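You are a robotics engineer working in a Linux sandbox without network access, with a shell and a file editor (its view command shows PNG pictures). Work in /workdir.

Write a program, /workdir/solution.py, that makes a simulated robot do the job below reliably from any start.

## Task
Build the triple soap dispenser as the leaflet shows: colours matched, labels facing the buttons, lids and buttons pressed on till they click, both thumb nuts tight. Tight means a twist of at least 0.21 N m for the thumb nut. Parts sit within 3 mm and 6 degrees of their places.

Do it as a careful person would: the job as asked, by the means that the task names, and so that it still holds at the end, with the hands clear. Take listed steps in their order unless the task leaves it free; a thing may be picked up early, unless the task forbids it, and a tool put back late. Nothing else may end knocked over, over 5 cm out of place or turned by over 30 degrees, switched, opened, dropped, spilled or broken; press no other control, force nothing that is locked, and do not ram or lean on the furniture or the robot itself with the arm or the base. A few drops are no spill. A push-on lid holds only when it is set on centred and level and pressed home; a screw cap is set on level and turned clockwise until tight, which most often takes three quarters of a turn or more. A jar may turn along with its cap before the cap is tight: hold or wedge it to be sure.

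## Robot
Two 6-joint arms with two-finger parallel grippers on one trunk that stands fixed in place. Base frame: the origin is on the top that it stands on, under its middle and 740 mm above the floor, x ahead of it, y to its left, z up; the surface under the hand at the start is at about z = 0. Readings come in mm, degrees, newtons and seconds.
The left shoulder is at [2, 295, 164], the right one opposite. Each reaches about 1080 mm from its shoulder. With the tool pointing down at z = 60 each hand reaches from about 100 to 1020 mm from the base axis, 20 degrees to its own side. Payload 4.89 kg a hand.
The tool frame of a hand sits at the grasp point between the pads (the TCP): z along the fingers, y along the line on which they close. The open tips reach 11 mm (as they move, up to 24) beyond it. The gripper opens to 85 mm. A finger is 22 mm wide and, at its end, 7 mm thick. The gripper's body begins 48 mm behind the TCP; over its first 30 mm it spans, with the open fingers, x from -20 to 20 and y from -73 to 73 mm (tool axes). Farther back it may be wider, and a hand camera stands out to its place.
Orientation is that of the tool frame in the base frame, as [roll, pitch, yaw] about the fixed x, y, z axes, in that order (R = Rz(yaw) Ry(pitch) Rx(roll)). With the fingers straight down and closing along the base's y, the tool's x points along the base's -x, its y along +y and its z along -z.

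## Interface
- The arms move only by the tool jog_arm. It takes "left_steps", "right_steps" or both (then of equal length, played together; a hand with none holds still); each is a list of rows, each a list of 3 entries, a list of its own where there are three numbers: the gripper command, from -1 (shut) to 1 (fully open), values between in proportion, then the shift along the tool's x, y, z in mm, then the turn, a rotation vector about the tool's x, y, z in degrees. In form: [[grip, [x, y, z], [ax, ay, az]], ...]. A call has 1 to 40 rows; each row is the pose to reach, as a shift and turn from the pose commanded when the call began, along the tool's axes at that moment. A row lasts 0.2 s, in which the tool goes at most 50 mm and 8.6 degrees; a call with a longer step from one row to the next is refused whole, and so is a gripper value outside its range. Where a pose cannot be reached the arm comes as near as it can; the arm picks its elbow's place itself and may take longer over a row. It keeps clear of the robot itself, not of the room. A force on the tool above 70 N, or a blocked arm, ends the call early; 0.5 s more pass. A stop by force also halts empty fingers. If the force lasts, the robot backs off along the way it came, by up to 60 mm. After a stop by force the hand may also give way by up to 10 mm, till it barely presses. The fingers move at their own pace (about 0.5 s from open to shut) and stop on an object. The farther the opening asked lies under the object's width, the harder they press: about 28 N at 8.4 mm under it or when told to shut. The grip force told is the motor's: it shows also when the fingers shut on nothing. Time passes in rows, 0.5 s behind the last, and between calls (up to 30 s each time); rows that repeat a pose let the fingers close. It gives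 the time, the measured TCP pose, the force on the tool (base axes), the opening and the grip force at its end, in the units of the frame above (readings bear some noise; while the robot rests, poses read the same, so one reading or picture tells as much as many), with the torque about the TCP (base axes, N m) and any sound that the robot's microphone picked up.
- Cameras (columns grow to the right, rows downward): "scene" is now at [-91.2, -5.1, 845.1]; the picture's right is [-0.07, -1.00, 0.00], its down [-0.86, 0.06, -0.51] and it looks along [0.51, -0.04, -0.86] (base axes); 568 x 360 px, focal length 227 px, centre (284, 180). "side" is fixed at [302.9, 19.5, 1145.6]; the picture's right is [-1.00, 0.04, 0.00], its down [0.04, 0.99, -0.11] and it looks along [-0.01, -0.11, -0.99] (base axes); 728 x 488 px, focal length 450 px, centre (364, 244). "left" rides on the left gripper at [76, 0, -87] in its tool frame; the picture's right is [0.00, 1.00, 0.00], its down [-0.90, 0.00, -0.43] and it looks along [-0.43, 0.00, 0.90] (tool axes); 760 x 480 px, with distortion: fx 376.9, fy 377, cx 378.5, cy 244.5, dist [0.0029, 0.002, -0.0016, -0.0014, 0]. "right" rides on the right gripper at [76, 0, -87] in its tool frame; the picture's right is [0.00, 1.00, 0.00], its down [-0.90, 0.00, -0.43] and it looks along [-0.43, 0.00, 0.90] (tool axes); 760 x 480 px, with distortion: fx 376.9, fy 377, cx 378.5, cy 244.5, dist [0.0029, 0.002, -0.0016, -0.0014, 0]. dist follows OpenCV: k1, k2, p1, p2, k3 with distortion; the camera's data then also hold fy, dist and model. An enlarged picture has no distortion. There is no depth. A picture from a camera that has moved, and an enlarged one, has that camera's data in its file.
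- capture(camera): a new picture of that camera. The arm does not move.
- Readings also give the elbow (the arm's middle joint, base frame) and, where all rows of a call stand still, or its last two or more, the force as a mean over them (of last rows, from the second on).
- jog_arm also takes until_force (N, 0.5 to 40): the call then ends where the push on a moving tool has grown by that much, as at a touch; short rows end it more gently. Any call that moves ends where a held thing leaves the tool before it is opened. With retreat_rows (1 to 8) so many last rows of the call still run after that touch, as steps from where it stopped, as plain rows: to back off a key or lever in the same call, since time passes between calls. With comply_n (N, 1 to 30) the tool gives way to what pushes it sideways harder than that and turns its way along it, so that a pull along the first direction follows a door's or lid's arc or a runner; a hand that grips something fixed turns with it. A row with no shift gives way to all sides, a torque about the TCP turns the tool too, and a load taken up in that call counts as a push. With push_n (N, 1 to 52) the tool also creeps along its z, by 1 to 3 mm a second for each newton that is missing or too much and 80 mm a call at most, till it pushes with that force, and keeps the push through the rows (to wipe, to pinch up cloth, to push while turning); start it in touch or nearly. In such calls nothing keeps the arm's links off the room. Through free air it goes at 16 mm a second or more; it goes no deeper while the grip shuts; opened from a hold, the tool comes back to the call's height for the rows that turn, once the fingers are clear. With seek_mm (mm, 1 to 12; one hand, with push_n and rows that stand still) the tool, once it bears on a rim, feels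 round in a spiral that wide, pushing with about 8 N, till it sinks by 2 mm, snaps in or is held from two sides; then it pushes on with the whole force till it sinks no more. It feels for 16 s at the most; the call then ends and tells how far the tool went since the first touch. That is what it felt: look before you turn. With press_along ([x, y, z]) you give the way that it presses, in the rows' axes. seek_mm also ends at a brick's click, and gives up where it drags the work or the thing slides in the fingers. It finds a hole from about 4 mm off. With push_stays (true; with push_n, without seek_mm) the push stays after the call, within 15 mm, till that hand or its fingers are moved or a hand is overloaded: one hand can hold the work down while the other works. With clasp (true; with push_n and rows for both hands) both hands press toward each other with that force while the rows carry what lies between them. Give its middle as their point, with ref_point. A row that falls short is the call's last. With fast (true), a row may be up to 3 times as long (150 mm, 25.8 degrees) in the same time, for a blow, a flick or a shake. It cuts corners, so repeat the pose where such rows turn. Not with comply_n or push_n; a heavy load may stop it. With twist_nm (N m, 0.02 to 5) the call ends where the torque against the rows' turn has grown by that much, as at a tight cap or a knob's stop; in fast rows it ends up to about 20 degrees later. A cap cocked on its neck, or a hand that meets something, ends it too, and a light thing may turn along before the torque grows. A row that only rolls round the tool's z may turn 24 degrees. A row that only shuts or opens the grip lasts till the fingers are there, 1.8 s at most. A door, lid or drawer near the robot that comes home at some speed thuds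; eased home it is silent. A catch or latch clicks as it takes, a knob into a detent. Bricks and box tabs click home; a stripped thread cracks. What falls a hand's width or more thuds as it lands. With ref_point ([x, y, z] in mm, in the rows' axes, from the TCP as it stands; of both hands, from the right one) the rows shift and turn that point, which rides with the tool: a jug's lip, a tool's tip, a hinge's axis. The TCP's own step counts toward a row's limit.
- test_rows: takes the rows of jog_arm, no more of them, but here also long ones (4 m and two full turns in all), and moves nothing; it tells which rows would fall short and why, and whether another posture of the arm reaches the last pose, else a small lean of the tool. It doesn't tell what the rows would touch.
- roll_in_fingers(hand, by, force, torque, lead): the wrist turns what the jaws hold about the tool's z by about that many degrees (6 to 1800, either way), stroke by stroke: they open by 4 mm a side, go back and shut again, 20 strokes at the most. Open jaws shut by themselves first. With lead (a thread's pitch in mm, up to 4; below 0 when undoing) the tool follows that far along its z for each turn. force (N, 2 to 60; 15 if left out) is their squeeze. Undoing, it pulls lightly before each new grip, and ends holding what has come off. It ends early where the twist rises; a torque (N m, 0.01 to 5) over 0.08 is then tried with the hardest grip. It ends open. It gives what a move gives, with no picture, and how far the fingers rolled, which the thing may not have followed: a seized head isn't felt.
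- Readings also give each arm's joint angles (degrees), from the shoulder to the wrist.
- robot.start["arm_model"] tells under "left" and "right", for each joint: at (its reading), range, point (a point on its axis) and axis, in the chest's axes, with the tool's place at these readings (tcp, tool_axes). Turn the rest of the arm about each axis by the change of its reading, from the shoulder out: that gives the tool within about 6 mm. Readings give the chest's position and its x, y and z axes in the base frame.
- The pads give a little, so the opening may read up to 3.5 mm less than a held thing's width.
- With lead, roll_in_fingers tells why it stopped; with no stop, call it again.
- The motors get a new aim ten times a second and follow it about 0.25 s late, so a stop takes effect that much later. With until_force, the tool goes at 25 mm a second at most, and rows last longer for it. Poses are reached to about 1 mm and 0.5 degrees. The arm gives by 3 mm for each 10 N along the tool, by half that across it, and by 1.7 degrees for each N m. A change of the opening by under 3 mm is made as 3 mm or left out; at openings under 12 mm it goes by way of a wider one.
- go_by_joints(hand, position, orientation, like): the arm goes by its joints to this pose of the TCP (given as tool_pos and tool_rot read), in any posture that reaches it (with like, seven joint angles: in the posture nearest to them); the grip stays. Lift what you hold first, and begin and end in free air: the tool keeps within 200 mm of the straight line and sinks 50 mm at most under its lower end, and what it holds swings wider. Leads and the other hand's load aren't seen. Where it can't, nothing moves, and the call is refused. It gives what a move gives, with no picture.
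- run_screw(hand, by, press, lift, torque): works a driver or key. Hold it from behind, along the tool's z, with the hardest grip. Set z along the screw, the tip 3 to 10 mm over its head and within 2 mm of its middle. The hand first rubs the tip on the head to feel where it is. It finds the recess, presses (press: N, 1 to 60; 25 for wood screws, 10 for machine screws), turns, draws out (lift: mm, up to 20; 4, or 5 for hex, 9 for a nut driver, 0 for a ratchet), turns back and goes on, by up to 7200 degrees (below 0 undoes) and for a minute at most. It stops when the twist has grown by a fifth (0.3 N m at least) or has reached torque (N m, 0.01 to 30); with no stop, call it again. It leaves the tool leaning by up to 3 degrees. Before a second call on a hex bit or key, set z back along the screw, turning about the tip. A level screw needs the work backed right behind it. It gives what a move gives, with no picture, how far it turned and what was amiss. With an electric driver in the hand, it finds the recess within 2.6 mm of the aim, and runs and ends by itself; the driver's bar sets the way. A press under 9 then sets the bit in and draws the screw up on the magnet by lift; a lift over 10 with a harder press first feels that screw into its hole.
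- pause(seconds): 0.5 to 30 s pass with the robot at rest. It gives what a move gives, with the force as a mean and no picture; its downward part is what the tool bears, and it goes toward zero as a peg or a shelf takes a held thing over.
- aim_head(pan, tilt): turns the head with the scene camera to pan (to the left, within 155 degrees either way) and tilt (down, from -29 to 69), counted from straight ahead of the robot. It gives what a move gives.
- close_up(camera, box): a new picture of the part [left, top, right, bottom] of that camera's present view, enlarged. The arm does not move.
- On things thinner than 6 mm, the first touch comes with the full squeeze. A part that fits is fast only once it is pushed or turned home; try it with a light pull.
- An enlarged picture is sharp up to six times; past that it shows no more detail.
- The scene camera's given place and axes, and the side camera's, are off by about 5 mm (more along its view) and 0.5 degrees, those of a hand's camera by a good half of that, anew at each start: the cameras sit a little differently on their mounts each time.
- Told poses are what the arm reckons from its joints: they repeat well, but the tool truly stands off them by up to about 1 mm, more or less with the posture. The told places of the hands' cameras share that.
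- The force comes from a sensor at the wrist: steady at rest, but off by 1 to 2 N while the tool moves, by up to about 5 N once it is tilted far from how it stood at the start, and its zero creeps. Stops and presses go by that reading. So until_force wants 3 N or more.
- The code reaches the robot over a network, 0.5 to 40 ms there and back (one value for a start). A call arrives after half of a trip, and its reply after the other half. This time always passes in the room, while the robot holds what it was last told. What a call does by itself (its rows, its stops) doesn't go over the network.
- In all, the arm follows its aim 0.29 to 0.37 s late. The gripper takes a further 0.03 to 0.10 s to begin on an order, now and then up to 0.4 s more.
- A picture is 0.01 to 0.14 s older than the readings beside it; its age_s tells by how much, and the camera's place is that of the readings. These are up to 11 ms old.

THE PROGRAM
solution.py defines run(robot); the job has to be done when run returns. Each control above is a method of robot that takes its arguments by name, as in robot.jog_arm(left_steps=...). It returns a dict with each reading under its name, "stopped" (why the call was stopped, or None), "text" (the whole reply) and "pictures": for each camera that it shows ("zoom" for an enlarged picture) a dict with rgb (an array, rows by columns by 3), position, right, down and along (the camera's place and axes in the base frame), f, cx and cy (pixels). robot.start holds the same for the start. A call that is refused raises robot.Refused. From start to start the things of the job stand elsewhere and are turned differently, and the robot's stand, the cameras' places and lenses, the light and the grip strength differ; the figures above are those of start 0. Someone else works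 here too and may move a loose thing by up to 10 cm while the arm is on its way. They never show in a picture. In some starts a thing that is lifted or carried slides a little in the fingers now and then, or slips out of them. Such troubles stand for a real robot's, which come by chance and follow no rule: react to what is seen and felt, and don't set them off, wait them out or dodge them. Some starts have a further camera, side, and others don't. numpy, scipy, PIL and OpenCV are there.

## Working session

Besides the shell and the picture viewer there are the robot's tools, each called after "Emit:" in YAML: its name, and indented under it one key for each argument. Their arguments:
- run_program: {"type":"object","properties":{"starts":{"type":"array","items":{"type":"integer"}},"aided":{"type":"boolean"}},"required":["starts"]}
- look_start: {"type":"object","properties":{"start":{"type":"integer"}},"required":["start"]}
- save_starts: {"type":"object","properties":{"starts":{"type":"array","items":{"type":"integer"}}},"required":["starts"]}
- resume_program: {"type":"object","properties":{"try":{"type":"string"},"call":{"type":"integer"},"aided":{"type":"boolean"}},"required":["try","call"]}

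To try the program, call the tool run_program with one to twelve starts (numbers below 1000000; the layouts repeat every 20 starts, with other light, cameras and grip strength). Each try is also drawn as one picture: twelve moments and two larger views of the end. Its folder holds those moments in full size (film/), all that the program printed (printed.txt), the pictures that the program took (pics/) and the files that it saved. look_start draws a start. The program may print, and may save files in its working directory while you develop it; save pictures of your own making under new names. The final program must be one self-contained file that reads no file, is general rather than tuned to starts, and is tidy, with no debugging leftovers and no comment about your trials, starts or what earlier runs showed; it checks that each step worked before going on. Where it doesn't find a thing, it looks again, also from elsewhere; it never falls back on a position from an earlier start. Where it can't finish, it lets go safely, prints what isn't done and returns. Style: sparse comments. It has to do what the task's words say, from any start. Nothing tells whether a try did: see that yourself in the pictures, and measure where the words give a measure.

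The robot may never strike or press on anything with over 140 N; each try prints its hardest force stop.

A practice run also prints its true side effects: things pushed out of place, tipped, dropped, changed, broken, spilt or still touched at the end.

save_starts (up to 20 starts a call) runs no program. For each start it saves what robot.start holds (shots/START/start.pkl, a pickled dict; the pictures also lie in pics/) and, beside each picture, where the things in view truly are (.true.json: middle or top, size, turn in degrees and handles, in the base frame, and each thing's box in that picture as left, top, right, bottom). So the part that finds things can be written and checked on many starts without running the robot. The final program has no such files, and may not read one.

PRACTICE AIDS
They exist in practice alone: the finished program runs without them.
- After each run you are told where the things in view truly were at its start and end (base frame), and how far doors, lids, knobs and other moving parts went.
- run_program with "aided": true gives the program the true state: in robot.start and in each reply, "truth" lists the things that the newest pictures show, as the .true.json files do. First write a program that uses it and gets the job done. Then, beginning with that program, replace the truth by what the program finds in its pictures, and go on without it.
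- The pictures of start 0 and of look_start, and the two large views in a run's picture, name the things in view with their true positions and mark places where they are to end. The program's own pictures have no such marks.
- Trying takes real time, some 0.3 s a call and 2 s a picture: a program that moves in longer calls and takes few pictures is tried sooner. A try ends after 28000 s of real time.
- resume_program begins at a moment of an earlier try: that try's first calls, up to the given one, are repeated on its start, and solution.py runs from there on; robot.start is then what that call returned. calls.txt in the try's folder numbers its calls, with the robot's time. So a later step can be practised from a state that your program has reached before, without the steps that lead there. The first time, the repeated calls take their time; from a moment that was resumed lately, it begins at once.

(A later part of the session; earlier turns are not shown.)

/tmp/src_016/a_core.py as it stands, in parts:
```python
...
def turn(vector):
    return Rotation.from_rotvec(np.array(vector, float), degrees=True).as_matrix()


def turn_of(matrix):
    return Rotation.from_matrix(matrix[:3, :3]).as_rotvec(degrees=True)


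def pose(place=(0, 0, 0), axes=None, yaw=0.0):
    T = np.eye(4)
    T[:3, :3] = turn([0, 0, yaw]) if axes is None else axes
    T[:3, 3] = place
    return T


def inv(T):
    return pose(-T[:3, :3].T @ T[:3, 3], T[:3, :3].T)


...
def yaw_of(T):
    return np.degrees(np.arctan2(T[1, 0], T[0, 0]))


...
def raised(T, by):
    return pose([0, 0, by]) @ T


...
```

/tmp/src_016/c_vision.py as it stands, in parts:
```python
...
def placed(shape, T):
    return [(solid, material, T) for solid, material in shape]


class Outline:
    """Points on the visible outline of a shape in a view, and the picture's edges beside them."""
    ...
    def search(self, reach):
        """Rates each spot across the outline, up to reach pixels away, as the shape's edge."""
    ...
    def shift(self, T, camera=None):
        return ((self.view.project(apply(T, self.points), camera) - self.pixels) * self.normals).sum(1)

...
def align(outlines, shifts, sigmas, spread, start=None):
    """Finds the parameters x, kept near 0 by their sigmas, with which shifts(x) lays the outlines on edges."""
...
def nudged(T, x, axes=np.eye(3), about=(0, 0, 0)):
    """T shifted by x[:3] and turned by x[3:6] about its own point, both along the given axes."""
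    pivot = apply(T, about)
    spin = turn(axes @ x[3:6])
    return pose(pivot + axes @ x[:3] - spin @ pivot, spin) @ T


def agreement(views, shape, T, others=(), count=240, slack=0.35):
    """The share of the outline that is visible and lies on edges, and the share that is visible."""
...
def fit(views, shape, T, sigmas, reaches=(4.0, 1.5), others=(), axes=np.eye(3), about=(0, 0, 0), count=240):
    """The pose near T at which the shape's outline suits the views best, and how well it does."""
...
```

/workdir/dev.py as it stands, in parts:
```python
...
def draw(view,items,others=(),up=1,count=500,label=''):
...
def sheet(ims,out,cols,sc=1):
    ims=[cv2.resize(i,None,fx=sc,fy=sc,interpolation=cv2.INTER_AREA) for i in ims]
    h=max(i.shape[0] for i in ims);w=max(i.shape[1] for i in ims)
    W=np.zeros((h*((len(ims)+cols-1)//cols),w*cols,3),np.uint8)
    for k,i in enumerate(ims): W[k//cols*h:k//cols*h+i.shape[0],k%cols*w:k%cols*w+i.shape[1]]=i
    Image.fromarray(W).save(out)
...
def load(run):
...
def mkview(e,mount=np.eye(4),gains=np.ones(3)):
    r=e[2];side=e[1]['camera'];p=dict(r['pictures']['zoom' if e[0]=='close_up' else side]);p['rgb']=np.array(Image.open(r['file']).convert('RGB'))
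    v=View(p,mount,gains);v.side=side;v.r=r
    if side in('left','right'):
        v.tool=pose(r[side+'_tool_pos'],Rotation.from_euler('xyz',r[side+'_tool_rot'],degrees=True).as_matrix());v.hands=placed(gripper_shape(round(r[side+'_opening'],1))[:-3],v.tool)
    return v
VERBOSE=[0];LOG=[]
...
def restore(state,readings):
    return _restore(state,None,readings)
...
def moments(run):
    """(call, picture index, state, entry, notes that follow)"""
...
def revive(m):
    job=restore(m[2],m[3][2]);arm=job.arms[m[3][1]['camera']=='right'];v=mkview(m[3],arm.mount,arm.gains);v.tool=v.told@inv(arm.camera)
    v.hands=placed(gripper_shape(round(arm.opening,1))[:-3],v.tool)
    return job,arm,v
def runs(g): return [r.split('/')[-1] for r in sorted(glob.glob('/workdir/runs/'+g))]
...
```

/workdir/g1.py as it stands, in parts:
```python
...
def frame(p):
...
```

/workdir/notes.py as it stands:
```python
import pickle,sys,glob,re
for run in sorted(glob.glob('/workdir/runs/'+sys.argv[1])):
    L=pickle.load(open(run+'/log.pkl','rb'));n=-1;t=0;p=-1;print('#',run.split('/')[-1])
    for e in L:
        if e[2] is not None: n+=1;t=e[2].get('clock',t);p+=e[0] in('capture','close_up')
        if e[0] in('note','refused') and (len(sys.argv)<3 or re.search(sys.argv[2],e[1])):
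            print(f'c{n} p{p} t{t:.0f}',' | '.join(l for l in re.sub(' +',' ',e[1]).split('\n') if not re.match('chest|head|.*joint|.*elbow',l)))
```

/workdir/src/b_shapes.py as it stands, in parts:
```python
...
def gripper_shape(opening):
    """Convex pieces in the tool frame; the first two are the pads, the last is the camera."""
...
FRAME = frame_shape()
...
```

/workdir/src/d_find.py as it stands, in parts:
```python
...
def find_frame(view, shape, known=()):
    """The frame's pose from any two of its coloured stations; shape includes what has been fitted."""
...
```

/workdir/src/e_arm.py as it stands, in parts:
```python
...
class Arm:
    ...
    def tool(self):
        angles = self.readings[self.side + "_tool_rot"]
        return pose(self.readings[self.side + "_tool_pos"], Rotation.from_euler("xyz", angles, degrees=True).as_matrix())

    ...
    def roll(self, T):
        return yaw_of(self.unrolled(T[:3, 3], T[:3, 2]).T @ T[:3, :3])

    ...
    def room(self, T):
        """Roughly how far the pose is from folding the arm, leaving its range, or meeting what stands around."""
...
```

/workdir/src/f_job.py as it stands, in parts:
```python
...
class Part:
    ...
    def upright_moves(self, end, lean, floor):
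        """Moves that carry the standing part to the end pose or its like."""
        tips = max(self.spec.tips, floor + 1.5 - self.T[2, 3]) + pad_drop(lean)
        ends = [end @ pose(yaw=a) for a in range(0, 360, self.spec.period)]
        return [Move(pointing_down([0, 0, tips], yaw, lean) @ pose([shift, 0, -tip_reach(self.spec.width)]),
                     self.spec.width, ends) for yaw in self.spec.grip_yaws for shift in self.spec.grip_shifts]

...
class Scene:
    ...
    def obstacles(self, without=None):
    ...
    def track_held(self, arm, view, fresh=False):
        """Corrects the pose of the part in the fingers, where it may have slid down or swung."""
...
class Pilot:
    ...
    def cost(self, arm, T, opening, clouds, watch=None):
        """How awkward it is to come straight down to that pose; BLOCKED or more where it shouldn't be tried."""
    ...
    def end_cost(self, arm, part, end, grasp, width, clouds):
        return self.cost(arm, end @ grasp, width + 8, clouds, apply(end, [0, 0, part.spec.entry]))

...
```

```bash
cd /workdir && cat dev.py dry.py; diff /tmp/src_016/e_arm.py src/e_arm.py | head -80
```

```text
import glob,pickle,json,sys,time
import numpy as np
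np.set_printoptions(precision=2,suppress=True,linewidth=170)
for f in sorted(glob.glob('/workdir/src/[a-y]_*.py')): exec(compile(open(f).read(),f,'exec'))
from PIL import Image,ImageDraw
def draw(view,items,others=(),up=1,count=500,label=''):
    im=cv2.resize(np.uint8(np.clip(view.rgb,0,255)),None,fx=up,fy=up,interpolation=cv2.INTER_CUBIC)
    for shape,T in items:
        o=Outline(view,shape,T,others,count)
        if len(o.points)<1: continue
        w=o.search(4).match(np.zeros(len(o.points)),1.2)[1]
        for p,k in zip(o.pixels,w): cv2.circle(im,tuple(int(round(a)) for a in ((p+.5)*up-.5)*16),12,(0,255,255) if k>.4 else (255,0,255),-1,cv2.LINE_AA,4)
    im=np.ascontiguousarray(im[::-1,::-1]);cv2.putText(im,label,(4,18),0,.6,(255,255,0),2)
    return im
def sheet(ims,out,cols,sc=1):
    ims=[cv2.resize(i,None,fx=sc,fy=sc,interpolation=cv2.INTER_AREA) for i in ims]
    h=max(i.shape[0] for i in ims);w=max(i.shape[1] for i in ims)
    W=np.zeros((h*((len(ims)+cols-1)//cols),w*cols,3),np.uint8)
    for k,i in enumerate(ims): W[k//cols*h:k//cols*h+i.shape[0],k%cols*w:k%cols*w+i.shape[1]]=i
    Image.fromarray(W).save(out)
def geofit(views,grp,build,P,Ts,psig,gsig,fixed=(),others=None,reaches=(2,1,.6,.4),count=1200,pix=True):
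    keys=[k for k in P if k not in fixed];P=dict(P);Ts=list(Ts);ng=len(Ts);po=0
    for reach in reaches:
        S=build(P);D=[build({**P,k:P[k]+.01}) for k in keys];O=[];J=[]
        for i,(v,g) in enumerate(zip(views,grp)):
            o=Outline(v,S,Ts[g],others[i] if others else (),count);o.search(max(2.5,reach*v.scale(apply(Ts[g],o.points.mean(0)))))
            dP=np.zeros((len(keys),len(o.points),3))
            for k in set(o.piece):
                s=S[k][0];rows=np.flatnonzero(o.piece==k);a,b=s.points[s.edges[:,0]],s.points[s.edges[:,1]];q=o.points[rows][:,None]
                t=np.clip(((q-a)*(b-a)).sum(2)/np.maximum(((b-a)**2).sum(1),1e-9),0,1);e=norm(a+t[...,None]*(b-a)-q).argmin(1);t=t[np.arange(len(e)),e][:,None]
                for j,Dj in enumerate(D):
                    dv=(Dj[k][0].points-s.points)/.01;dP[j,rows]=dv[s.edges[e,0]]*(1-t)+dv[s.edges[e,1]]*t
            O.append(o);J.append(dP)
        def shifts(x):
            return [((o.view.project(apply(nudged(Ts[g],x[6*g:6*g+6]),o.points+np.tensordot(x[6*ng:-1],dP,1)))+x[-1]-o.pixels)*o.normals).sum(1) for o,g,dP in zip(O,grp,J)]
        x=align(O,shifts,list(psig)*ng+[gsig]*len(keys)+[1*pix],reach*3)
        Ts=[nudged(T,x[6*g:6*g+6]) for g,T in enumerate(Ts)]
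        for k,dx in zip(keys,x[6*ng:]): P[k]+=dx
        for v in views: v.centre+=x[-1]
        po+=x[-1]
    print({k:round(float(v),2) for k,v in P.items()},'pix',round(po,2))
    return P,Ts
def load(run):
    import os
    run=glob.glob(f'/workdir/runs/{run}')[0]
    L=pickle.load(open(run+'/log.pkl','rb'))
    files=sorted(glob.glob(run+'/pics/*.png'),key=lambda f:int(os.path.basename(f).split('_')[0]));files=[f for f in files if not os.path.basename(f).startswith('000_')]
    acc={}
    for e in L:
        if e[2] is not None: acc.update(e[2]);e[2].update(acc)
    P=[e for e in L if e[0] in('capture','close_up')];files=files[len(files)-len(P):]
    for e,f in zip(P,files): e[2]['file']=f
    return L,P
def mkview(e,mount=np.eye(4),gains=np.ones(3)):
    r=e[2];side=e[1]['camera'];p=dict(r['pictures']['zoom' if e[0]=='close_up' else side]);p['rgb']=np.array(Image.open(r['file']).convert('RGB'))
    v=View(p,mount,gains);v.side=side;v.r=r
    if side in('left','right'):
        v.tool=pose(r[side+'_tool_pos'],Rotation.from_euler('xyz',r[side+'_tool_rot'],degrees=True).as_matrix());v.hands=placed(gripper_shape(round(r[side+'_opening'],1))[:-3],v.tool)
    return v
VERBOSE=[0];LOG=[]
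def note(*a):
    if VERBOSE[0]: print(*[round(x,2) if isinstance(x,float) else x for x in a])
NAMES={'nozzle':'nozzle','valve':'valve','tank':'soap tank','lid':'lid','button':'button','bar':'bar','nut':'nut'}
exec(open('/workdir/src/z_debug.py').read().split('def _snap')[0].split('_J = []')[1])
def restore(state,readings):
    return _restore(state,None,readings)
def tool_of(r,side): return pose(r[side+'_tool_pos'],Rotation.from_euler('xyz',r[side+'_tool_rot'],degrees=True).as_matrix())
def moments(run):
    """(call, picture index, state, entry, notes that follow)"""
    L,P=load(run);n=-1;p=-1;out=[]
    for i,e in enumerate(L):
        if e[0]=='state': s=e[1]
        if e[2] is None: continue
        n+=1
        if e[0] in('capture','close_up'):
            p+=1;out.append((n,p,s,e,[x[1] for x in itertools.takewhile(lambda x:x[2] is None,L[i+1:]) if x[0]=='note']))
    return out
def revive(m):
    job=restore(m[2],m[3][2]);arm=job.arms[m[3][1]['camera']=='right'];v=mkview(m[3],arm.mount,arm.gains);v.tool=v.told@inv(arm.camera)
    v.hands=placed(gripper_shape(round(arm.opening,1))[:-3],v.tool)
    return job,arm,v
def runs(g): return [r.split('/')[-1] for r in sorted(glob.glob('/workdir/runs/'+g))]
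def true_near(r,kind,place):
    ts=[t for t in r.get('truth',[]) if NAMES[kind] in t['name']]
    return min(ts,key=lambda t:norm(t['centre']-place)) if ts else None
# dry planning of all steps on the 20 layouts
from dev import *
def note(*a): pass
class R:
    Refused=Exception
    def test_rows(s,**k): return {'text':''}
FR="0(364,-59,92) 1(345,-36,-14) 2(334,3,103) 3(370,19,33) 4(416,-34,-95) 5(323,-40,-17) 6(356,-60,85) 7(324,-25,172) 8(350,-31,-159) 9(368,-38,34) 10(297,-18,-169) 11(346,-4,-16) 12(382,14,-21) 13(381,19,32) 14(345,46,-170) 15(336,-45,83) 16(360,11,136) 17(295,-21,-85) 18(315,-46,48) 19(338,-70,-161)"
FR=[eval(x[x.index('('):]) for x in FR.split()]
SH={0:-30,1:15,2:18,3:28,4:0,5:25,6:-20,7:-30,8:-10,9:-15,10:18,11:0,12:22,13:22,14:22,15:-28,16:20,17:0,18:-8,19:-27}
for s in map(int,sys.argv[1:]):
    r=R();r.start=pickle.load(open(f'shots/{s}/start.pkl','rb'));job=Job(r)
    job.frame=pose([*FR[s][:2],0],yaw=FR[s][2]);seen={}
    for f in glob.glob(f'shots/{s}/**/*.true.json',recursive=True):
        d=json.load(open(f))
        for t in (d if isinstance(d,list) else d.get('things',d)): seen[(t['name'],tuple(t['centre']))]=t
    tk=[t for t in seen.values() if 'soap tank' in t['name']];br=[t for t in seen.values() if 'bar' in t['name']][0]
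    TL=pose([*np.mean([t['centre'][:2] for t in tk],0),0],yaw=tk[0]['yaw']+90);TR=pose([*br['centre'][:2],0],yaw=wrap(br['yaw']+90,180))
    job.trays=[(TL@pose([-98,0,0]),np.array([136,151])),(TR@pose([-110,0,0]),np.array([136,151]))]
    for i,y in enumerate((-86,0,86)):
        for k,c,T in (('tank',COLOURS[i],TL@pose([0,y,4],yaw=-90)),('nozzle',None,TL@pose([-100,y,4])),('valve',None,TL@pose([-185,y,4])),('lid',COLOURS[i],TR@pose([-75,y,4])),('button',COLOURS[i],TR@pose([-152,y,4],yaw=90))):
            job.loose.append(Part(k,c,T))
    job.loose+=[Part('bar',None,TR@pose([0,0,13],yaw=90))]+[Part('nut',None,TR@pose([-215,y,4])) for y in (-45,45)]
    for a in job.arms: a.wall=600+a.sign*SH[s];a.aim=pointing_down([400,a.sign*310,600])
    job.park=lambda a:None;out=[];t0=time.time()
    for kind,colour,place in STEPS:
        part=job.search(kind,colour);leans=LEANS[:1] if kind=='nut' else LEANS;tag=''
        arm,g=job.plan(part,job.frame@pose(place),leans)
        if not arm:
            spot=job.free_spot(part);arm,g=job.plan(part,spot,LEANS);tag=f'({arm and arm.side[0]}{spot[:2,3]})';part.T=spot
            arm,g=job.plan(part,job.frame@pose(place),leans)
        if not arm: out.append(kind+'FAIL');job.loose.remove(part);continue
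        job.loose.remove(part);arm.holding,arm.held=part,inv(g);end=job.best_end(arm,job.frame@pose(place))
        st=job.stations(arm,raised(part.T@g,60),raised(end@g,60));a0=arm.aim;arm.aim=raised(part.T@g,60);m=min(map(arm.room,arm.route(st)));arm.aim=a0
        arm.holding=None;part.T=inv(job.frame)@end;job.fitted.append(part)
        out.append(f"{kind[:2]}{tag}:{arm.side[0]}{round(180-tilt_of(g)) or ''}"+(f'!{m:.0f}' if m<8 else '')+('V' if len(st)>3 else ''))
    print(s,' '.join(out),round(time.time()-t0))
17c17
<         self.wall = 550.0
---
>         self.wall, self.leaflet = 550.0, 450.0
21c21
<         self.holding, self.held = None, None
---
>         self.holding, self.held, self.span = None, None, 0.0
43a44,47
>     @property
>     def slipped(self):
>         return self.opening < 0.6 * self.span
> 
90,91c94,95
<     def room(self, T):
<         """Roughly how far the pose is from folding the arm, leaving its range, or meeting a wall or the other arm."""
---
>     def joints(self, T):
>         """The elbow and the three corners of the wrist, how far the arm is stretched, and its level direction."""
93,94c97,98
<         plane = np.array([out, UP]).T
<         r, z = (wrist + 100 * self.unrolled(T[:3, 3], T[:3, 2])[:, 0] - self.base) @ plane
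---
>         corner = wrist + 100 * self.unrolled(T[:3, 3], T[:3, 2])[:, 0]
>         r, z = (corner - self.base) @ out, (corner - self.base)[2]
96,102c100,115
<         bend = np.arccos(np.clip((self.upper ** 2 + stretch ** 2 - self.fore ** 2) / (2 * self.upper * stretch), -1, 1))
<         joints = np.array([self.base + out * self.upper * np.cos(np.arctan2(z, r) + bend), self.base + out * r, wrist])
<         bulk = apply(T, [[100, 0, -100], [-58, 0, -105], [0, 73, -60], [0, -73, -60], [0, 0, 20]])
<         return min(stretch - 140, 800 - stretch, norm((bulk - self.base) @ plane).min() - 85,
<                    norm((wrist - self.base)[:2]) - self.offset - 15, 4 * (173 - abs(self.roll(T))),
<                    self.wall - 70 - (self.sign * joints[:, 1]).max(), self.wall - 20 - (self.sign * bulk[:, 1]).max(),
<                    norm((T[:3, 3] - self.base * [1, -1, 1])[:2]) - 270)
---
>         bend = (self.upper ** 2 + stretch ** 2 - self.fore ** 2) / (2 * self.upper * stretch)
>         rise = np.arctan2(z, r) + np.arccos(np.clip(bend, -1, 1))
>         elbow = self.base + self.upper * (np.cos(rise) * out + np.sin(rise) * UP)
>         return np.array([elbow, self.base + r * out + z * UP, corner, wrist]), stretch, out
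> 
>     def room(self, T):
>         """Roughly how far the pose is from folding the arm, leaving its range, or meeting what stands around."""
>         joints, stretch, out = self.joints(T)
>         hand = apply(T, [[100, 0, -100], [-58, 0, -105], [0, 73, -60], [0, -73, -60], [0, 0, 20]])
>         x, y, z = np.r_[joints, hand].T
>         girth = np.r_[np.full(4, 60), np.full(5, 5)]
>         ahead = np.where((abs(y) < 320) & (z < 370), np.maximum(self.leaflet + 0.3 * z, T[0, 3] + 95), 700)
>         return min(stretch - 140, 800 - stretch, norm((hand - self.base) @ np.array([out, UP]).T).min() - 85,
>                    norm((joints[3] - self.base)[:2]) - self.offset - 15, 4 * (173 - abs(self.roll(T))),
>                    (self.wall - 10 - girth - self.sign * y).min(), (ahead - girth - x).min(),
>                    (z - girth)[:-1].min() - 10, norm((T[:3, 3] - self.base * [1, -1, 1])[:2]) - 270)
```

```bash
cd /workdir && cat > t1.py <<'E'
from dev import *
L,P=load('018_start101');n=-1
for e in L:
    if e[0]=='state': s=e[1]
    if e[2] is not None:
        n+=1;r=e[2]
        if 245<=n<=252: print(n,e[0],e[2]['text'][:400] if e[0]=='test_rows' else '')
    if e[0]=='refused': print(n,e[1])
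    if n==251 and e[0]=='state': S,R=s,r
job=restore(S,R);arm=job.arm;sc=job.scene;part=arm.holding
end=sc.frame@pose([-70,0,78]);g=inv(arm.held);print(g,yaw_of(g))
print(job.pilot.end_cost(arm,part,end,g,arm.span,sc.obstacles()),arm.room(end@g),arm.roll(end@g))
E
python3 t1.py; python3 notes.py '018*101' | sed -n '/^c230 /,/^c263 /p' | cut -c1-150
```

```text
245 jog_arm 
246 jog_arm 
247 pause 
248 close_up 
249 test_rows left hand would fall short: row 6, 7, 8, 9, 10, 11, 12 (row 6: joint 6 at its end (1 is at the shoulder); short by 29.0 mm and 101.0 degrees; another posture of the arm reaches the last pose)
250 pause 
251 jog_arm 
252 test_rows left hand would fall short: row 6, 7, 8, 9, 10, 11, 12 (row 6: joint 6 at its end (1 is at the shoulder); short by 29.0 mm and 102.0 degrees; another posture of the arm reaches the last pose)
[[ 1.    0.   -0.01  0.53]
 [ 0.   -1.   -0.   -0.03]
 [-0.01  0.   -1.   67.89]
 [ 0.    0.    0.    1.  ]] 0.17855362729054952
4.889582595812039 105.2500885025554 146.68747787436115
c230 p49 t356 home True 0.39
c230 p49 t356 ===== tank yellow [-70.0, 0, 78.0]
c230 p49 t356 label None
c235 p50 t362 seen tank yellow 0.81 [469.64 322.85 4.32] -3.01 moved [ 1.22 -0.85 0.11]
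c235 p50 t362 label 270
c236 p50 t362 plan left 0.00 11.91 -81.81 17.10 to tilt 0.00 [276.67 -19.47 77.97]
c242 p52 t371 seen tank yellow 0.69 [469.73 322.98 4.63] -93.01 moved [0.09 0.13 0.31]
c245 p52 t377 grip 52.10 [ 1.07 -0.58 0.15]
c248 p53 t380 held 0.75 [ 0.27 -0.27 67.89] moved [ 0.56 -0.27 0.02] [-0. 0.48 -0.03]
c249 p53 t380 TROUBLE the hand has no room to put it there
c251 p53 t385 ===== tank yellow [-70.0, 0, 78.0]
c252 p53 t385 TROUBLE the hand has no room to put it there
c254 p53 t389 ===== tank yellow [-70.0, 0, 78.0]
c258 p54 t397 held 0.69 [ 0.32 -0.29 67.95] moved [ 0.06 -0.02 0.06] [-0. 0.09 -0. ]
c260 p54 t404 move tank [0.92 0.69 0.65]
c263 p54 t406 plan left 0.00 4.92 0.91 112.72 to tilt 0.00 [276.67 -19.47 77.97]
```

```bash
cd /workdir && cat > show.py <<'E'
# show.py SCALE RUN:pic ... : pictures with the state's outlines (before the update; with + after track_held; - none)
from dev import *
ims=[];cache={};VERBOSE[0]=1
sc=float(sys.argv[1])
for a in sys.argv[2:]:
    run,p=a.split(':')
    if run not in cache: cache[run]=moments('*'+run if '_' not in run else run)
    m=cache[run][int(p.rstrip('+-'))];job,arm,v=revive(m)
    if p[-1]=='+': job.scene.track_held(arm,v)
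    items=[(q.shape,q.T) for q in job.scene.loose]+([(arm.holding.shape,v.tool@arm.held)] if arm.holding else [])
    ims.append(draw(v,items if p[-1]!='-' else [],label=a[-9:]))
sheet(ims,'/tmp/a.png',int(1.9/sc),sc)
E
python3 show.py 0.6 018_start104:63 018_start104:64 018_start104:65 018_start104:63- 018_start104:64- 018_start104:65-
cat > t1.py <<'E'
from dev import *
def at(run,c):
    L,P=load(run);n=-1
    for e in L:
        if e[2] is not None: n+=1;r=e[2]
        if n<=c and e[0]=='state': S,R=e[1],r
    return restore(S,R),L
job,L=at('018_start108',293);sc=job.scene;pi=job.pilot
part=[p for p in sc.loose if p.kind=='tank' and p.colour=='red'][0]
seat=sc.frame@pose([0,0,78]);cl=sc.obstacles(part)
for arm in job.arms:
  for lean in (0,15,-15):
    for m in part.upright_moves(seat,lean,4):
        print(arm.side,lean,round(pi.cost(arm,part.T@m.grasp,66,cl)if pi.cost(arm,part.T@m.grasp,66,cl)<1e9 else -1),round(arm.room(part.T@m.grasp)),round(arm.roll(part.T@m.grasp)),'|',pi.end_cost(arm,part,m.ends[0],m.grasp,52,cl),round(arm.room(m.ends[0]@m.grasp)),round(arm.roll(m.ends[0]@m.grasp)))
L,P=load('018_start109')
for e in [e for e in L if e[2] is not None][-5:]: print(e[0],len(list(e[1].values())[0]),np.array(list(e[1].values())[0][-1][1:]).ravel(),e[2]['right_tool_pos'],e[2]['right_joint angles'],e[2]['text'].split('\n')[0][:250])
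E
python3 t1.py
```

```text
left 0 3 35 96 | 1037.723079068297 125 117
left 0 0 63 6 | 1043.9076332040595 139 27
left 0 3 35 -84 | 1035.94742742208 166 -63
left 0 -1 -5 -174 | 1042.1319815578427 79 -153
left 15 3 40 86 | 1037.2532011840397 165 110
left 15 1 28 5 | 1043.214208337555 131 23
left 15 3 29 -74 | 1035.490557401875 132 -56
left 15 -1 -1 -173 | 1043.0787496819107 90 -150
left -15 4 29 106 | 1056.232701257389 91 124
left -15 0 85 7 | 1045.05276872115 146 30
left -15 3 40 -94 | 1048.561133045687 184 -70
left -15 -1 -15 -175 | 1041.6857916624451 64 -157
right 0 5 35 155 | 1039.2848240237797 38 -163
right 0 2 63 65 | 1046.57023660236 104 107
right 0 1 35 -25 | 1034.3856824665972 104 17
right 0 7 21 -115 | 1039.4693781595422 104 -73
right 15 5 40 153 | 1038.955008064609 47 -161
right 15 7 16 59 | 1045.7270987611319 87 98
right 15 6 29 -22 | 1034.0867874206294 132 14
right 15 4 61 -111 | 1040.2401763944583 133 -65
right -15 10 29 158 | 1058.3700456105664 28 -166
right -15 2 85 69 | 1047.8913420086024 133 115
right -15 1 40 -27 | 1046.8593261651176 84 19
right -15 -1 -15 -121 | 1039.1729012388682 87 -82
jog_arm 1 [0. 0. 0. 0. 0. 0.] [460.9, 24.7, 206.9] [35.1, 15.3, 0.0, 93.3, 108.5, 90.1, -99.8] clock: 1375.0
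jog_arm 1 [ 0. -0.  2.  0.  0.  0.] [460.9, 24.7, 206.9] [35.1, 15.3, 0.0, 93.3, 108.5, 90.1, -99.8] clock: 1376.0
jog_arm 1 [ 0.  0.  0. -0.  0.  3.] [460.9, 24.7, 206.8] [35.1, 15.3, 0.0, 93.3, 108.6, 90.1, -97.5] clock: 1376.9
jog_arm 1 [0. 0. 0. 0. 0. 0.] [460.9, 24.5, 204.8] [35.1, 15.4, 0.0, 93.5, 108.8, 90.1, -96.4] clock: 1378.1
jog_arm 29 [ 236.71  244.52 -395.46    0.11   -0.06  125.54] [436.4, -315.1, 600.7] [-4.6, -4.3, 0.0, 53.8, 49.6, 89.9, -10.8] clock: 1384.7
```

View /tmp/a.png

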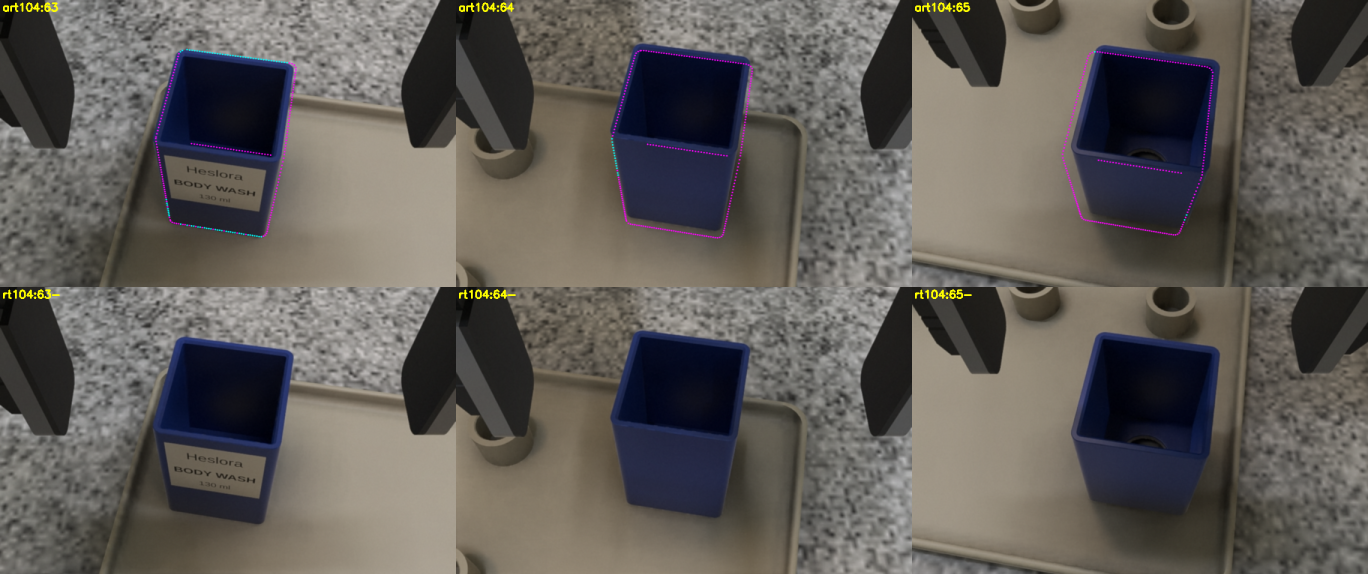

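```bash
cd /workdir && cat b_mount.py; python3 notes.py '01[568]*' '^mount' | cut -c1-130; python3 notes.py '018*104' 'seen|held|frame|grip|touch|down' | head -50 | cut -c1-140
```

```text
from dev import *
for run in runs(sys.argv[1]):
    L,P=load(run);cal={e[1][0]:e[1][1:] for e in L if e[0]=='cal'}
    for side,k in(('right',0),('left',None)):
        es=[e for e in P if e[0]=='capture' and e[1]['camera']==side][:2];m,g,cam=cal[side]
        views=[mkview(e) for e in es];fingers=gripper_shape(round(es[1][2][side+'_opening'],1))[:-3]
        for v in views: v.T,v.hands=cam,[]
        t=time.time()
        R=sorted((fit(views, fingers, pose(shift), [3, 3, 3, 0.05, 0.02, 0.2], (4, 2, 1),about=cam[:3, 3], count=500) for shift in itertools.product((-5, 0, 5), (-5, 0, 5), (-3, 3))),key=lambda f:-f[1])
        M=inv(cam)@inv(R[0][0])@cam
        print(run,side,np.array([r[1] for r in R[::3]]),M[:3,3],(M-m)[:3,3],np.std([r[0][:3,3] for r in R[:3]],0),round(time.time()-t,1))
# 015_start100
c8 p1 t15 mount right 0.59 [-0.8 -0.13 5.51] [ 0. 0.02 -0.24] [1.01 1.01 0.98] 85.20
c16 p4 t30 mount left 0.61 [-0.6 -1.69 2.45] [ 0. 0.01 -0.02] [1.03 1. 0.97] 85.20
# 015_start105
c8 p1 t16 mount right 0.63 [ 1.73 2.44 -2.46] [ 0. -0.03 0.07] [0.97 1. 1.03] 85.30
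c19 p7 t31 mount left 0.66 [ 3.92 -0.71 -3. ] [-0. 0.01 -0.17] [0.98 1. 1.02] 85.30
# 015_start115
c8 p1 t16 mount right 0.63 [ 6.5 -0.96 4.51] [ 0. 0.02 -0.08] [0.93 1. 1.09] 85.10
c18 p6 t32 mount left 0.66 [ 0.23 -2.75 -0.04] [ 0. -0.02 0.13] [1.02 0.98 1.01] 85.10
# 016_start101
c8 p1 t15 mount right 0.62 [2.38 2.74 4.46] [-0. 0.01 0. ] [0.97 1. 1.03] 85.10
c18 p6 t28 mount left 0.67 [-4.48 2.32 1.28] [-0. -0.01 -0.02] [0.95 1.01 1.06] 85.10
# 016_start102
c8 p1 t15 mount right 0.66 [-3.22 2.67 4.83] [-0. -0.01 0.06] [1.01 0.99 1. ] 85.20
c15 p3 t28 mount left 0.66 [ 0.29 -2.09 -4.5 ] [-0. 0. -0.07] [1. 0.99 1.01] 85.20
# 016_start103
c8 p1 t14 mount right 0.65 [-0.24 -0.2 -2.6 ] [-0. -0.02 -0.02] [0.98 1. 1.02] 85.20
c15 p3 t27 mount left 0.67 [-0.46 0.08 5.16] [ 0. -0.03 0.21] [1.02 1. 0.99] 85.20
# 016_start104
c8 p1 t15 mount right 0.68 [-1.67 0.39 1.76] [ 0. 0. -0.01] [0.99 1. 1.01] 85.00
c15 p3 t29 mount left 0.64 [ 5.76 -0.49 -3.99] [0. 0.02 0.09] [1. 0.99 1.01] 85.00
# 016_start106
c8 p1 t16 mount right 0.68 [ 1.34 2.53 -1.28] [-0. 0.04 -0.13] [0.93 1. 1.08] 85.30
c18 p6 t30 mount left 0.63 [ 2.31 -1.74 0.77] [-0. 0.07 -0.09] [1.01 0.99 1. ] 85.30
# 016_start107
c8 p1 t16 mount right 0.65 [ 1.26 -2.22 -2.11] [ 0. -0.01 -0.28] [0.94 1.01 1.06] 85.10
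c18 p6 t30 mount left 0.64 [-1.37 1.69 3.92] [-0. -0.02 0.02] [0.96 1.01 1.04] 85.10
# 016_start108
c8 p1 t15 mount right 0.65 [-0.13 3.83 4.56] [-0. -0.02 -0.35] [0.99 1. 1.01] 85.10
c16 p4 t29 mount left 0.63 [-1.05 0.97 -3.08] [0. 0.03 0.04] [0.98 1. 1.02] 85.10
# 016_start109
c8 p1 t16 mount right 0.68 [ 0.55 -0.97 1.58] [-0. 0. 0.2] [0.99 1. 1.01] 85.20
c15 p3 t30 mount left 0.50 [3.39 2.59 3.32] [0. 0.01 0. ] [0.95 1. 1.05] 85.20
# 016_start110
c8 p1 t16 mount right 0.63 [2.57 0.23 0.29] [-0. -0.02 -0.04] [0.99 1. 1.02] 85.10
c18 p6 t30 mount left 0.61 [-1.62 -0.14 5.38] [ 0. 0.04 -0.32] [0.96 0.99 1.05] 85.10
# 018_start101
c8 p1 t18 mount right 0.62 [2.42 2.76 4.48] [ 0. -0.01 0.02] [0.97 1. 1.03] 85.10
c18 p6 t43 mount left 0.66 [-4.51 2.32 1.37] [-0. 0.01 -0.03] [0.95 1.01 1.06] 85.10
# 018_start104
c8 p1 t18 mount right 0.68 [-1.67 0.41 1.74] [ 0. -0. -0.] [0.99 1. 1.01] 85.00
c15 p3 t43 mount left 0.64 [ 5.86 -0.52 -3.89] [ 0. -0.03 0.08] [1. 0.99 1.01] 85.00
# 018_start107
c8 p1 t19 mount right 0.64 [ 1.13 -2.2 -2.07] [ 0. 0.07 -0.19] [0.94 1.01 1.06] 85.10
c19 p7 t44 mount left 0.64 [-1.38 1.7 3.94] [ 0. -0.01 0.02] [0.96 1.01 1.04] 85.10
# 018_start108
c8 p1 t19 mount right 0.62 [-0.28 3.87 4.54] [ 0. 0.09 -0.24] [0.99 1. 1.01] 85.10
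c16 p4 t44 mount left 0.63 [-0.94 0.98 -3.07] [ 0. -0.01 0.04] [0.98 1. 1.02] 85.10
# 018_start109
c8 p1 t19 mount right 0.68 [ 0.6 -0.96 1.6 ] [ 0. -0.05 0.14] [0.99 1. 1.01] 85.20
c15 p3 t45 mount left 0.66 [ 0.84 4.45 10.07] [-0. 0.02 -0.05] [0.95 1. 1.05] 85.20
# 018_start111
c8 p1 t19 mount right 0.65 [ 1.28 3.63 -4. ] [-0. 0.02 -0.06] [0.97 1.01 1.02] 85.10
c16 p4 t44 mount left 0.66 [-2.6 0.06 0.87] [ 0. 0.07 -0.18] [0.97 1. 1.03] 85.10
# 018_start104
c15 p3 t43 frame False 0.79 [417.85 -35.7 -0.1 ] -94.91 moved [ 0.83 -0.61 0.09]
c16 p4 t43 seen nozzle None 0.78 [341.33 285.72 3.96] -0.33 moved [ 0.01 0.02 -0.01]
c17 p5 t43 seen tank yellow 0.73 [439.56 268.18 3.79] 79.83 moved [-0.1 0.39 -0. ]
c18 p6 t43 seen tank blue 0.48 [454.61 352.85 3.94] 79.89 moved [-0.19 -0.27 -0.03]
c23 p8 t59 seen tank blue 0.61 [454.15 353.17 3.67] 79.88 moved [-0.3 -0.04 0.09]
c26 p9 t63 seen nozzle None 0.85 [324.47 202.72 4.06] 0.37 moved [-1.54 1.88 0.02]
c29 p9 t67 grip 24.20 [-0.07 0.28 0.31]
c32 p10 t70 held 0.82 [ 0.53 0.04 56.94] moved [0.68 0.04 0. ] [ 0. 0.12 -0. ]
c36 p11 t77 frame False 0.82 [415.69 -35.49 0.7 ] -95.12 moved [-2.16 0.2 0.8 ]
c37 p12 t77 held 0.82 [ 0.55 0.04 56.97] moved [0.01 0. 0.03] [-0. 0.02 -0. ]
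c40 p13 t83 held 0.85 [ 0.6 0.03 57. ] moved [ 0.05 -0.01 0.03] [-0. 0.08 -0. ]
c40 p13 t83 frame True 0.65 [416.03 -34.94 0.11] -95.11 moved [ 0.35 0.55 -0.59]
c43 p13 t93 touch -0.01 [-0.2 -0.1 0.6]
c43 p13 t93 down [-0.16 -0.17 -0.01]
c54 p16 t107 seen nozzle None 0.84 [354.84 372.68 4.01] 0.02 moved [-1.59 2.32 0.04]
c57 p16 t111 grip 24.20 [-0.04 -0.48 0.26]
c60 p17 t114 held 0.78 [ 0.66 -0.05 56.88] moved [ 0.73 -0.05 -0.01] [0. 0.04 0. ]
c64 p18 t123 frame False 0.86 [415.94 -35.98 0.06] -95.03 moved [-0.1 -1.05 -0.05]
c65 p19 t123 held 0.80 [ 0.72 -0.04 56.97] moved [0.06 0.01 0.09] [0. 0.04 0. ]
c68 p20 t129 held 0.82 [ 0.76 -0.04 56.93] moved [ 0.04 -0. -0.04] [0. 0.06 0. ]
c68 p20 t129 frame True 0.72 [416.27 -35.05 -0.11] -95.02 moved [ 0.34 0.93 -0.17]
c71 p20 t138 touch 0.07 [0.7 0.6 0.4]
c71 p20 t138 down [-0. 0.14 0.07]
c82 p23 t152 seen nozzle None 0.85 [339.62 287.83 4. ] -0.33 moved [-1.71 2.11 0.04]
c85 p23 t156 grip 23.80 [ 0.48 -0.03 0.67]
c88 p24 t159 held 0.80 [ 1.13 -0.01 57.31] moved [ 0.65 -0.01 0. ] [-0. 0.12 -0. ]
c92 p25 t168 frame False 0.79 [418.71 -33.73 -0.01] -95.05 moved [2.44 1.32 0.1 ]
c93 p26 t168 held 0.78 [ 1.2 -0.03 57.34] moved [ 0.07 -0.02 0.04] [-0. 0.08 -0. ]
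c96 p27 t174 held 0.86 [ 1.25 -0.04 57.39] moved [ 0.05 -0.01 0.05] [0. 0.05 0. ]
c96 p27 t174 frame True 0.69 [417.42 -33.56 -0.2 ] -95.05 moved [-1.29 0.17 -0.19]
c99 p27 t183 touch 2.41 [-0.3 0.5 0.8]
c107 p27 t190 down [-0.89 1.25 0.21]
c119 p30 t205 seen valve None 0.91 [256.19 303.17 3.93] -0.14 moved [-2.34 2.5 0.02]
c122 p30 t209 grip 12.50 [ 0.11 -0.77 1.17]
c125 p31 t212 held 0.77 [ 0.48 0.65 46.17] moved [0.77 0.65 0.01] [-0. 0.04 -0. ]
c129 p32 t220 frame False 0.77 [418.1 -33.18 0.1 ] -95.05 moved [0.68 0.38 0.29]
c130 p33 t220 held 0.83 [ 0.48 0.65 46.16] moved [-0.01 -0.01 -0.01] [ 0. -0.01 0. ]
c133 p34 t226 held 0.85 [ 0.51 0.61 46.19] moved [ 0.04 -0.03 0.03] [-0. 0.04 -0. ]
c133 p34 t226 frame True 0.68 [417.11 -33.2 0.04] -95.02 moved [-1. -0.02 -0.05]
c136 p34 t233 touch 15.47 [-0.7 0. 0.8]
c145 p34 t241 down [-2.18 -0.9 -0.24]
c161 p36 t263 seen valve None 0.91 [270.65 386.95 3.96] 0.52 moved [-3.03 2.19 0.04]
c164 p36 t268 grip 12.50 [-0.09 -0.07 0.24]
c167 p37 t270 held 0.70 [-7.03 -0.21 48.49] moved [-0.98 -0.21 2.32] [ 0. 0.09 -0. ]
c171 p38 t279 frame False 0.82 [415.5 -35.7 -0.18] -94.95 moved [-1.61 -2.5 -0.22]
c172 p39 t279 held 0.91 [-7.06 -0.21 48.47] moved [-0.03 0. -0.02] [-0. -0.04 0. ]
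c175 p40 t285 held 0.82 [-7.07 -0.22 48.47] moved [-0.01 -0.01 0. ] [ 0. -0.01 -0. ]
c175 p40 t285 frame True 0.80 [415.59 -34.81 0.08] -94.97 moved [0.09 0.9 0.26]
c178 p40 t291 touch 13.08 [0.4 0.3 0.2]
```

```bash
cd /workdir && cat > t2.py <<'E'
from dev import *
E0=[];E1=[]
for run in runs('015*')+runs('016_start1[01][0236]')+runs('018*'):
    L,P=load(run);cal={e[1][0]:e[1][1:] for e in L if e[0]=='cal'}
    for side in('right','left'):
        es=[e for e in P if e[0]=='capture' and e[1]['camera']==side][:2];m,g,cam=cal[side]
        views=[mkview(e,m,g) for e in es];fingers=gripper_shape(round(es[1][2][side+'_opening'],1))[:-3]
        for v in views: v.tool=v.told@inv(cam);v.hands=placed(fingers,v.tool)
        F=find_frame(views[0],FRAME);F,r0=fit(views[:1],FRAME,raised(F,-F[2,3]),[3,3,.4,0,0,1],(4,1.5),count=2400)
        t=[t for t in es[0][2]['truth'] if 'frame' in t['name']][0]
        e0=F[:3,3]-[*t['centre'][:2],0]
        mount=m.copy();bare=[copy.copy(v) for v in views]
        for v in bare: v.hands=[]
        for reach in (3,2,2):
            outs=[Outline(v,fingers,v.tool,count=500).search(reach) for v in bare]+[Outline(views[0],FRAME,F,count=2400).search(reach)]
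            def sh(x):
                M=pose(x[:3],turn(x[3:6]));Ts=[v.tool for v in bare]+[nudged(F,x[6:])]
                return [o.shift(T,o.view.T@M) for o,T in zip(outs,Ts)]
            x=align(outs,sh,[9,9,9,1.5,1.5,.2,9,9,2,0,0,2],1.5)
            mount=mount@pose(x[:3],turn(x[3:6]));F=nudged(F,x[6:])
            for v in views+bare: v.T=v.told@mount
        e1=F[:3,3]-[*t['centre'][:2],0];E0.append(e0);E1.append(e1)
        print(run[-3:],side[0],round(r0,2),e0,'->',round(agreement(views[:1],FRAME,F,count=2400)[0],2),e1,mount[:3,3],turn_of(mount))
print(np.std(E0,0),np.mean(E0,0),np.std(E1,0),np.mean(E1,0))
E
python3 t2.py
```

```text
100 r 0.79 [ 0.76 -0.46  0.45] -> 0.79 [ 0.19 -1.05  1.32] [-0.5   0.1   5.42] [ 0.13 -0.14 -0.26]
100 l 0.8 [0.03 0.64 0.01] -> 0.8 [-0.12  0.33  0.19] [-0.4  -1.64  2.43] [ 0.03 -0.07  0.01]
105 r 0.81 [ 0.37  0.15 -0.04] -> 0.81 [-0.12  0.15  0.19] [ 1.81  2.63 -2.51] [ 0.1  -0.05  0.11]
105 l 0.86 [-0.78  0.47  0.18] -> 0.84 [-0.54 -0.09  0.29] [ 4.23 -0.81 -2.92] [-0.05 -0.13 -0.16]
115 r 0.83 [ 0.86 -0.11  0.26] -> 0.83 [-0.   -0.13  0.9 ] [ 6.51 -0.59  4.37] [ 0.21  0.01 -0.09]
115 l 0.82 [ 0.62 -0.1  -0.41] -> 0.83 [-1.01 -0.13 -0.13] [ 0.29 -2.09 -0.28] [ 0.36 -0.04  0.16]
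102 r 0.81 [-0.66 -0.07  0.3 ] -> 0.81 [ 0.01 -0.19  0.31] [-3.13  2.45  4.92] [-0.14 -0.04  0.09]
102 l 0.83 [-0.86  0.25  0.34] -> 0.83 [-0.39 -0.04  0.48] [ 0.46 -2.28 -4.44] [-0.1  -0.07 -0.05]
103 r 0.85 [-0.24 -0.2   0.46] -> 0.85 [-0.28 -0.41  0.92] [-0.12 -0.18 -2.61] [ 0.01 -0.07 -0.01]
103 l 0.86 [ 0.66 -0.52  0.21] -> 0.87 [-0.14 -0.46  0.59] [-0.46  0.38  5.05] [ 0.18 -0.02  0.24]
106 r 0.87 [-1.23 -0.98  0.71] -> 0.88 [ 0.52 -0.4   0.6 ] [ 0.94  1.9  -1.07] [-0.36  0.19 -0.22]
106 l 0.89 [1.66 0.21 0.18] -> 0.89 [0.58 1.03 0.27] [ 1.74 -1.26  0.56] [ 0.27  0.3  -0.19]
110 r 0.83 [-1.17  1.06  0.51] -> 0.83 [-1.15  0.46  1.21] [3.04 0.28 0.28] [ 0.02 -0.22  0.03]
110 l 0.79 [ 0.39  0.93 -0.08] -> 0.79 [-0.8   0.21  0.65] [-1.32  0.29  5.21] [ 0.25 -0.11 -0.35]
101 r 0.79 [ 0.21 -0.68  0.28] -> 0.79 [ 0.38 -0.49  0.47] [2.29 2.71 4.51] [-0.03  0.04 -0.  ]
101 l 0.86 [-1.45  0.17  0.17] -> 0.86 [-0.67 -0.22  0.26] [-4.27  2.06  1.41] [-0.15 -0.09 -0.01]
104 r 0.81 [ 1.01 -1.08 -0.1 ] -> 0.81 [-0.33 -0.7  -0.3 ] [-1.93  0.98  1.59] [ 0.32  0.1  -0.05]
104 l 0.79 [ 1.85 -1.7  -0.11] -> 0.81 [-0.09 -0.13 -0.59] [ 4.98  0.35 -4.26] [0.46 0.35 0.03]
107 r 0.83 [ 1.4   1.2  -0.11] -> 0.83 [-0.23 -0.87  0.73] [ 2.38 -1.58 -2.31] [ 0.33 -0.47 -0.13]
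107 l 0.86 [ 0.25  0.02 -0.09] -> 0.86 [-0.37 -0.5   0.22] [-0.96  1.92  3.87] [ 0.13 -0.18  0.1 ]
108 r 0.87 [-1.22  2.9   0.38] -> 0.88 [-1.24  0.63  1.08] [0.86 3.83 4.56] [-0.   -0.47 -0.25]
108 l 0.84 [ 1.04 -0.57  0.28] -> 0.85 [0.09 0.1  0.75] [-1.35  1.37 -3.18] [0.21 0.16 0.01]
109 r 0.84 [-0.25 -0.85  0.47] -> 0.85 [-0.21  0.23  0.63] [ 0.07 -0.96  1.62] [0.   0.2  0.14]
109 l 0.82 [ 0.18  0.58 -0.13] -> 0.82 [-0.76  0.68 -0.07] [0.63 4.8  9.94] [ 0.21  0.09 -0.14]
111 r 0.82 [-0.34  0.97  0.32] -> 0.82 [-0.66 -0.1   0.84] [ 1.95  3.78 -4.01] [ 0.08 -0.27 -0.02]
111 l 0.84 [0.36 0.49 0.24] -> 0.84 [-0.21 -0.36  0.78] [-2.23  0.3   0.75] [ 0.13 -0.12 -0.23]
[0.9  0.9  0.25] [0.13 0.1  0.18] [0.46 0.47 0.45] [-0.29 -0.09  0.48]
```

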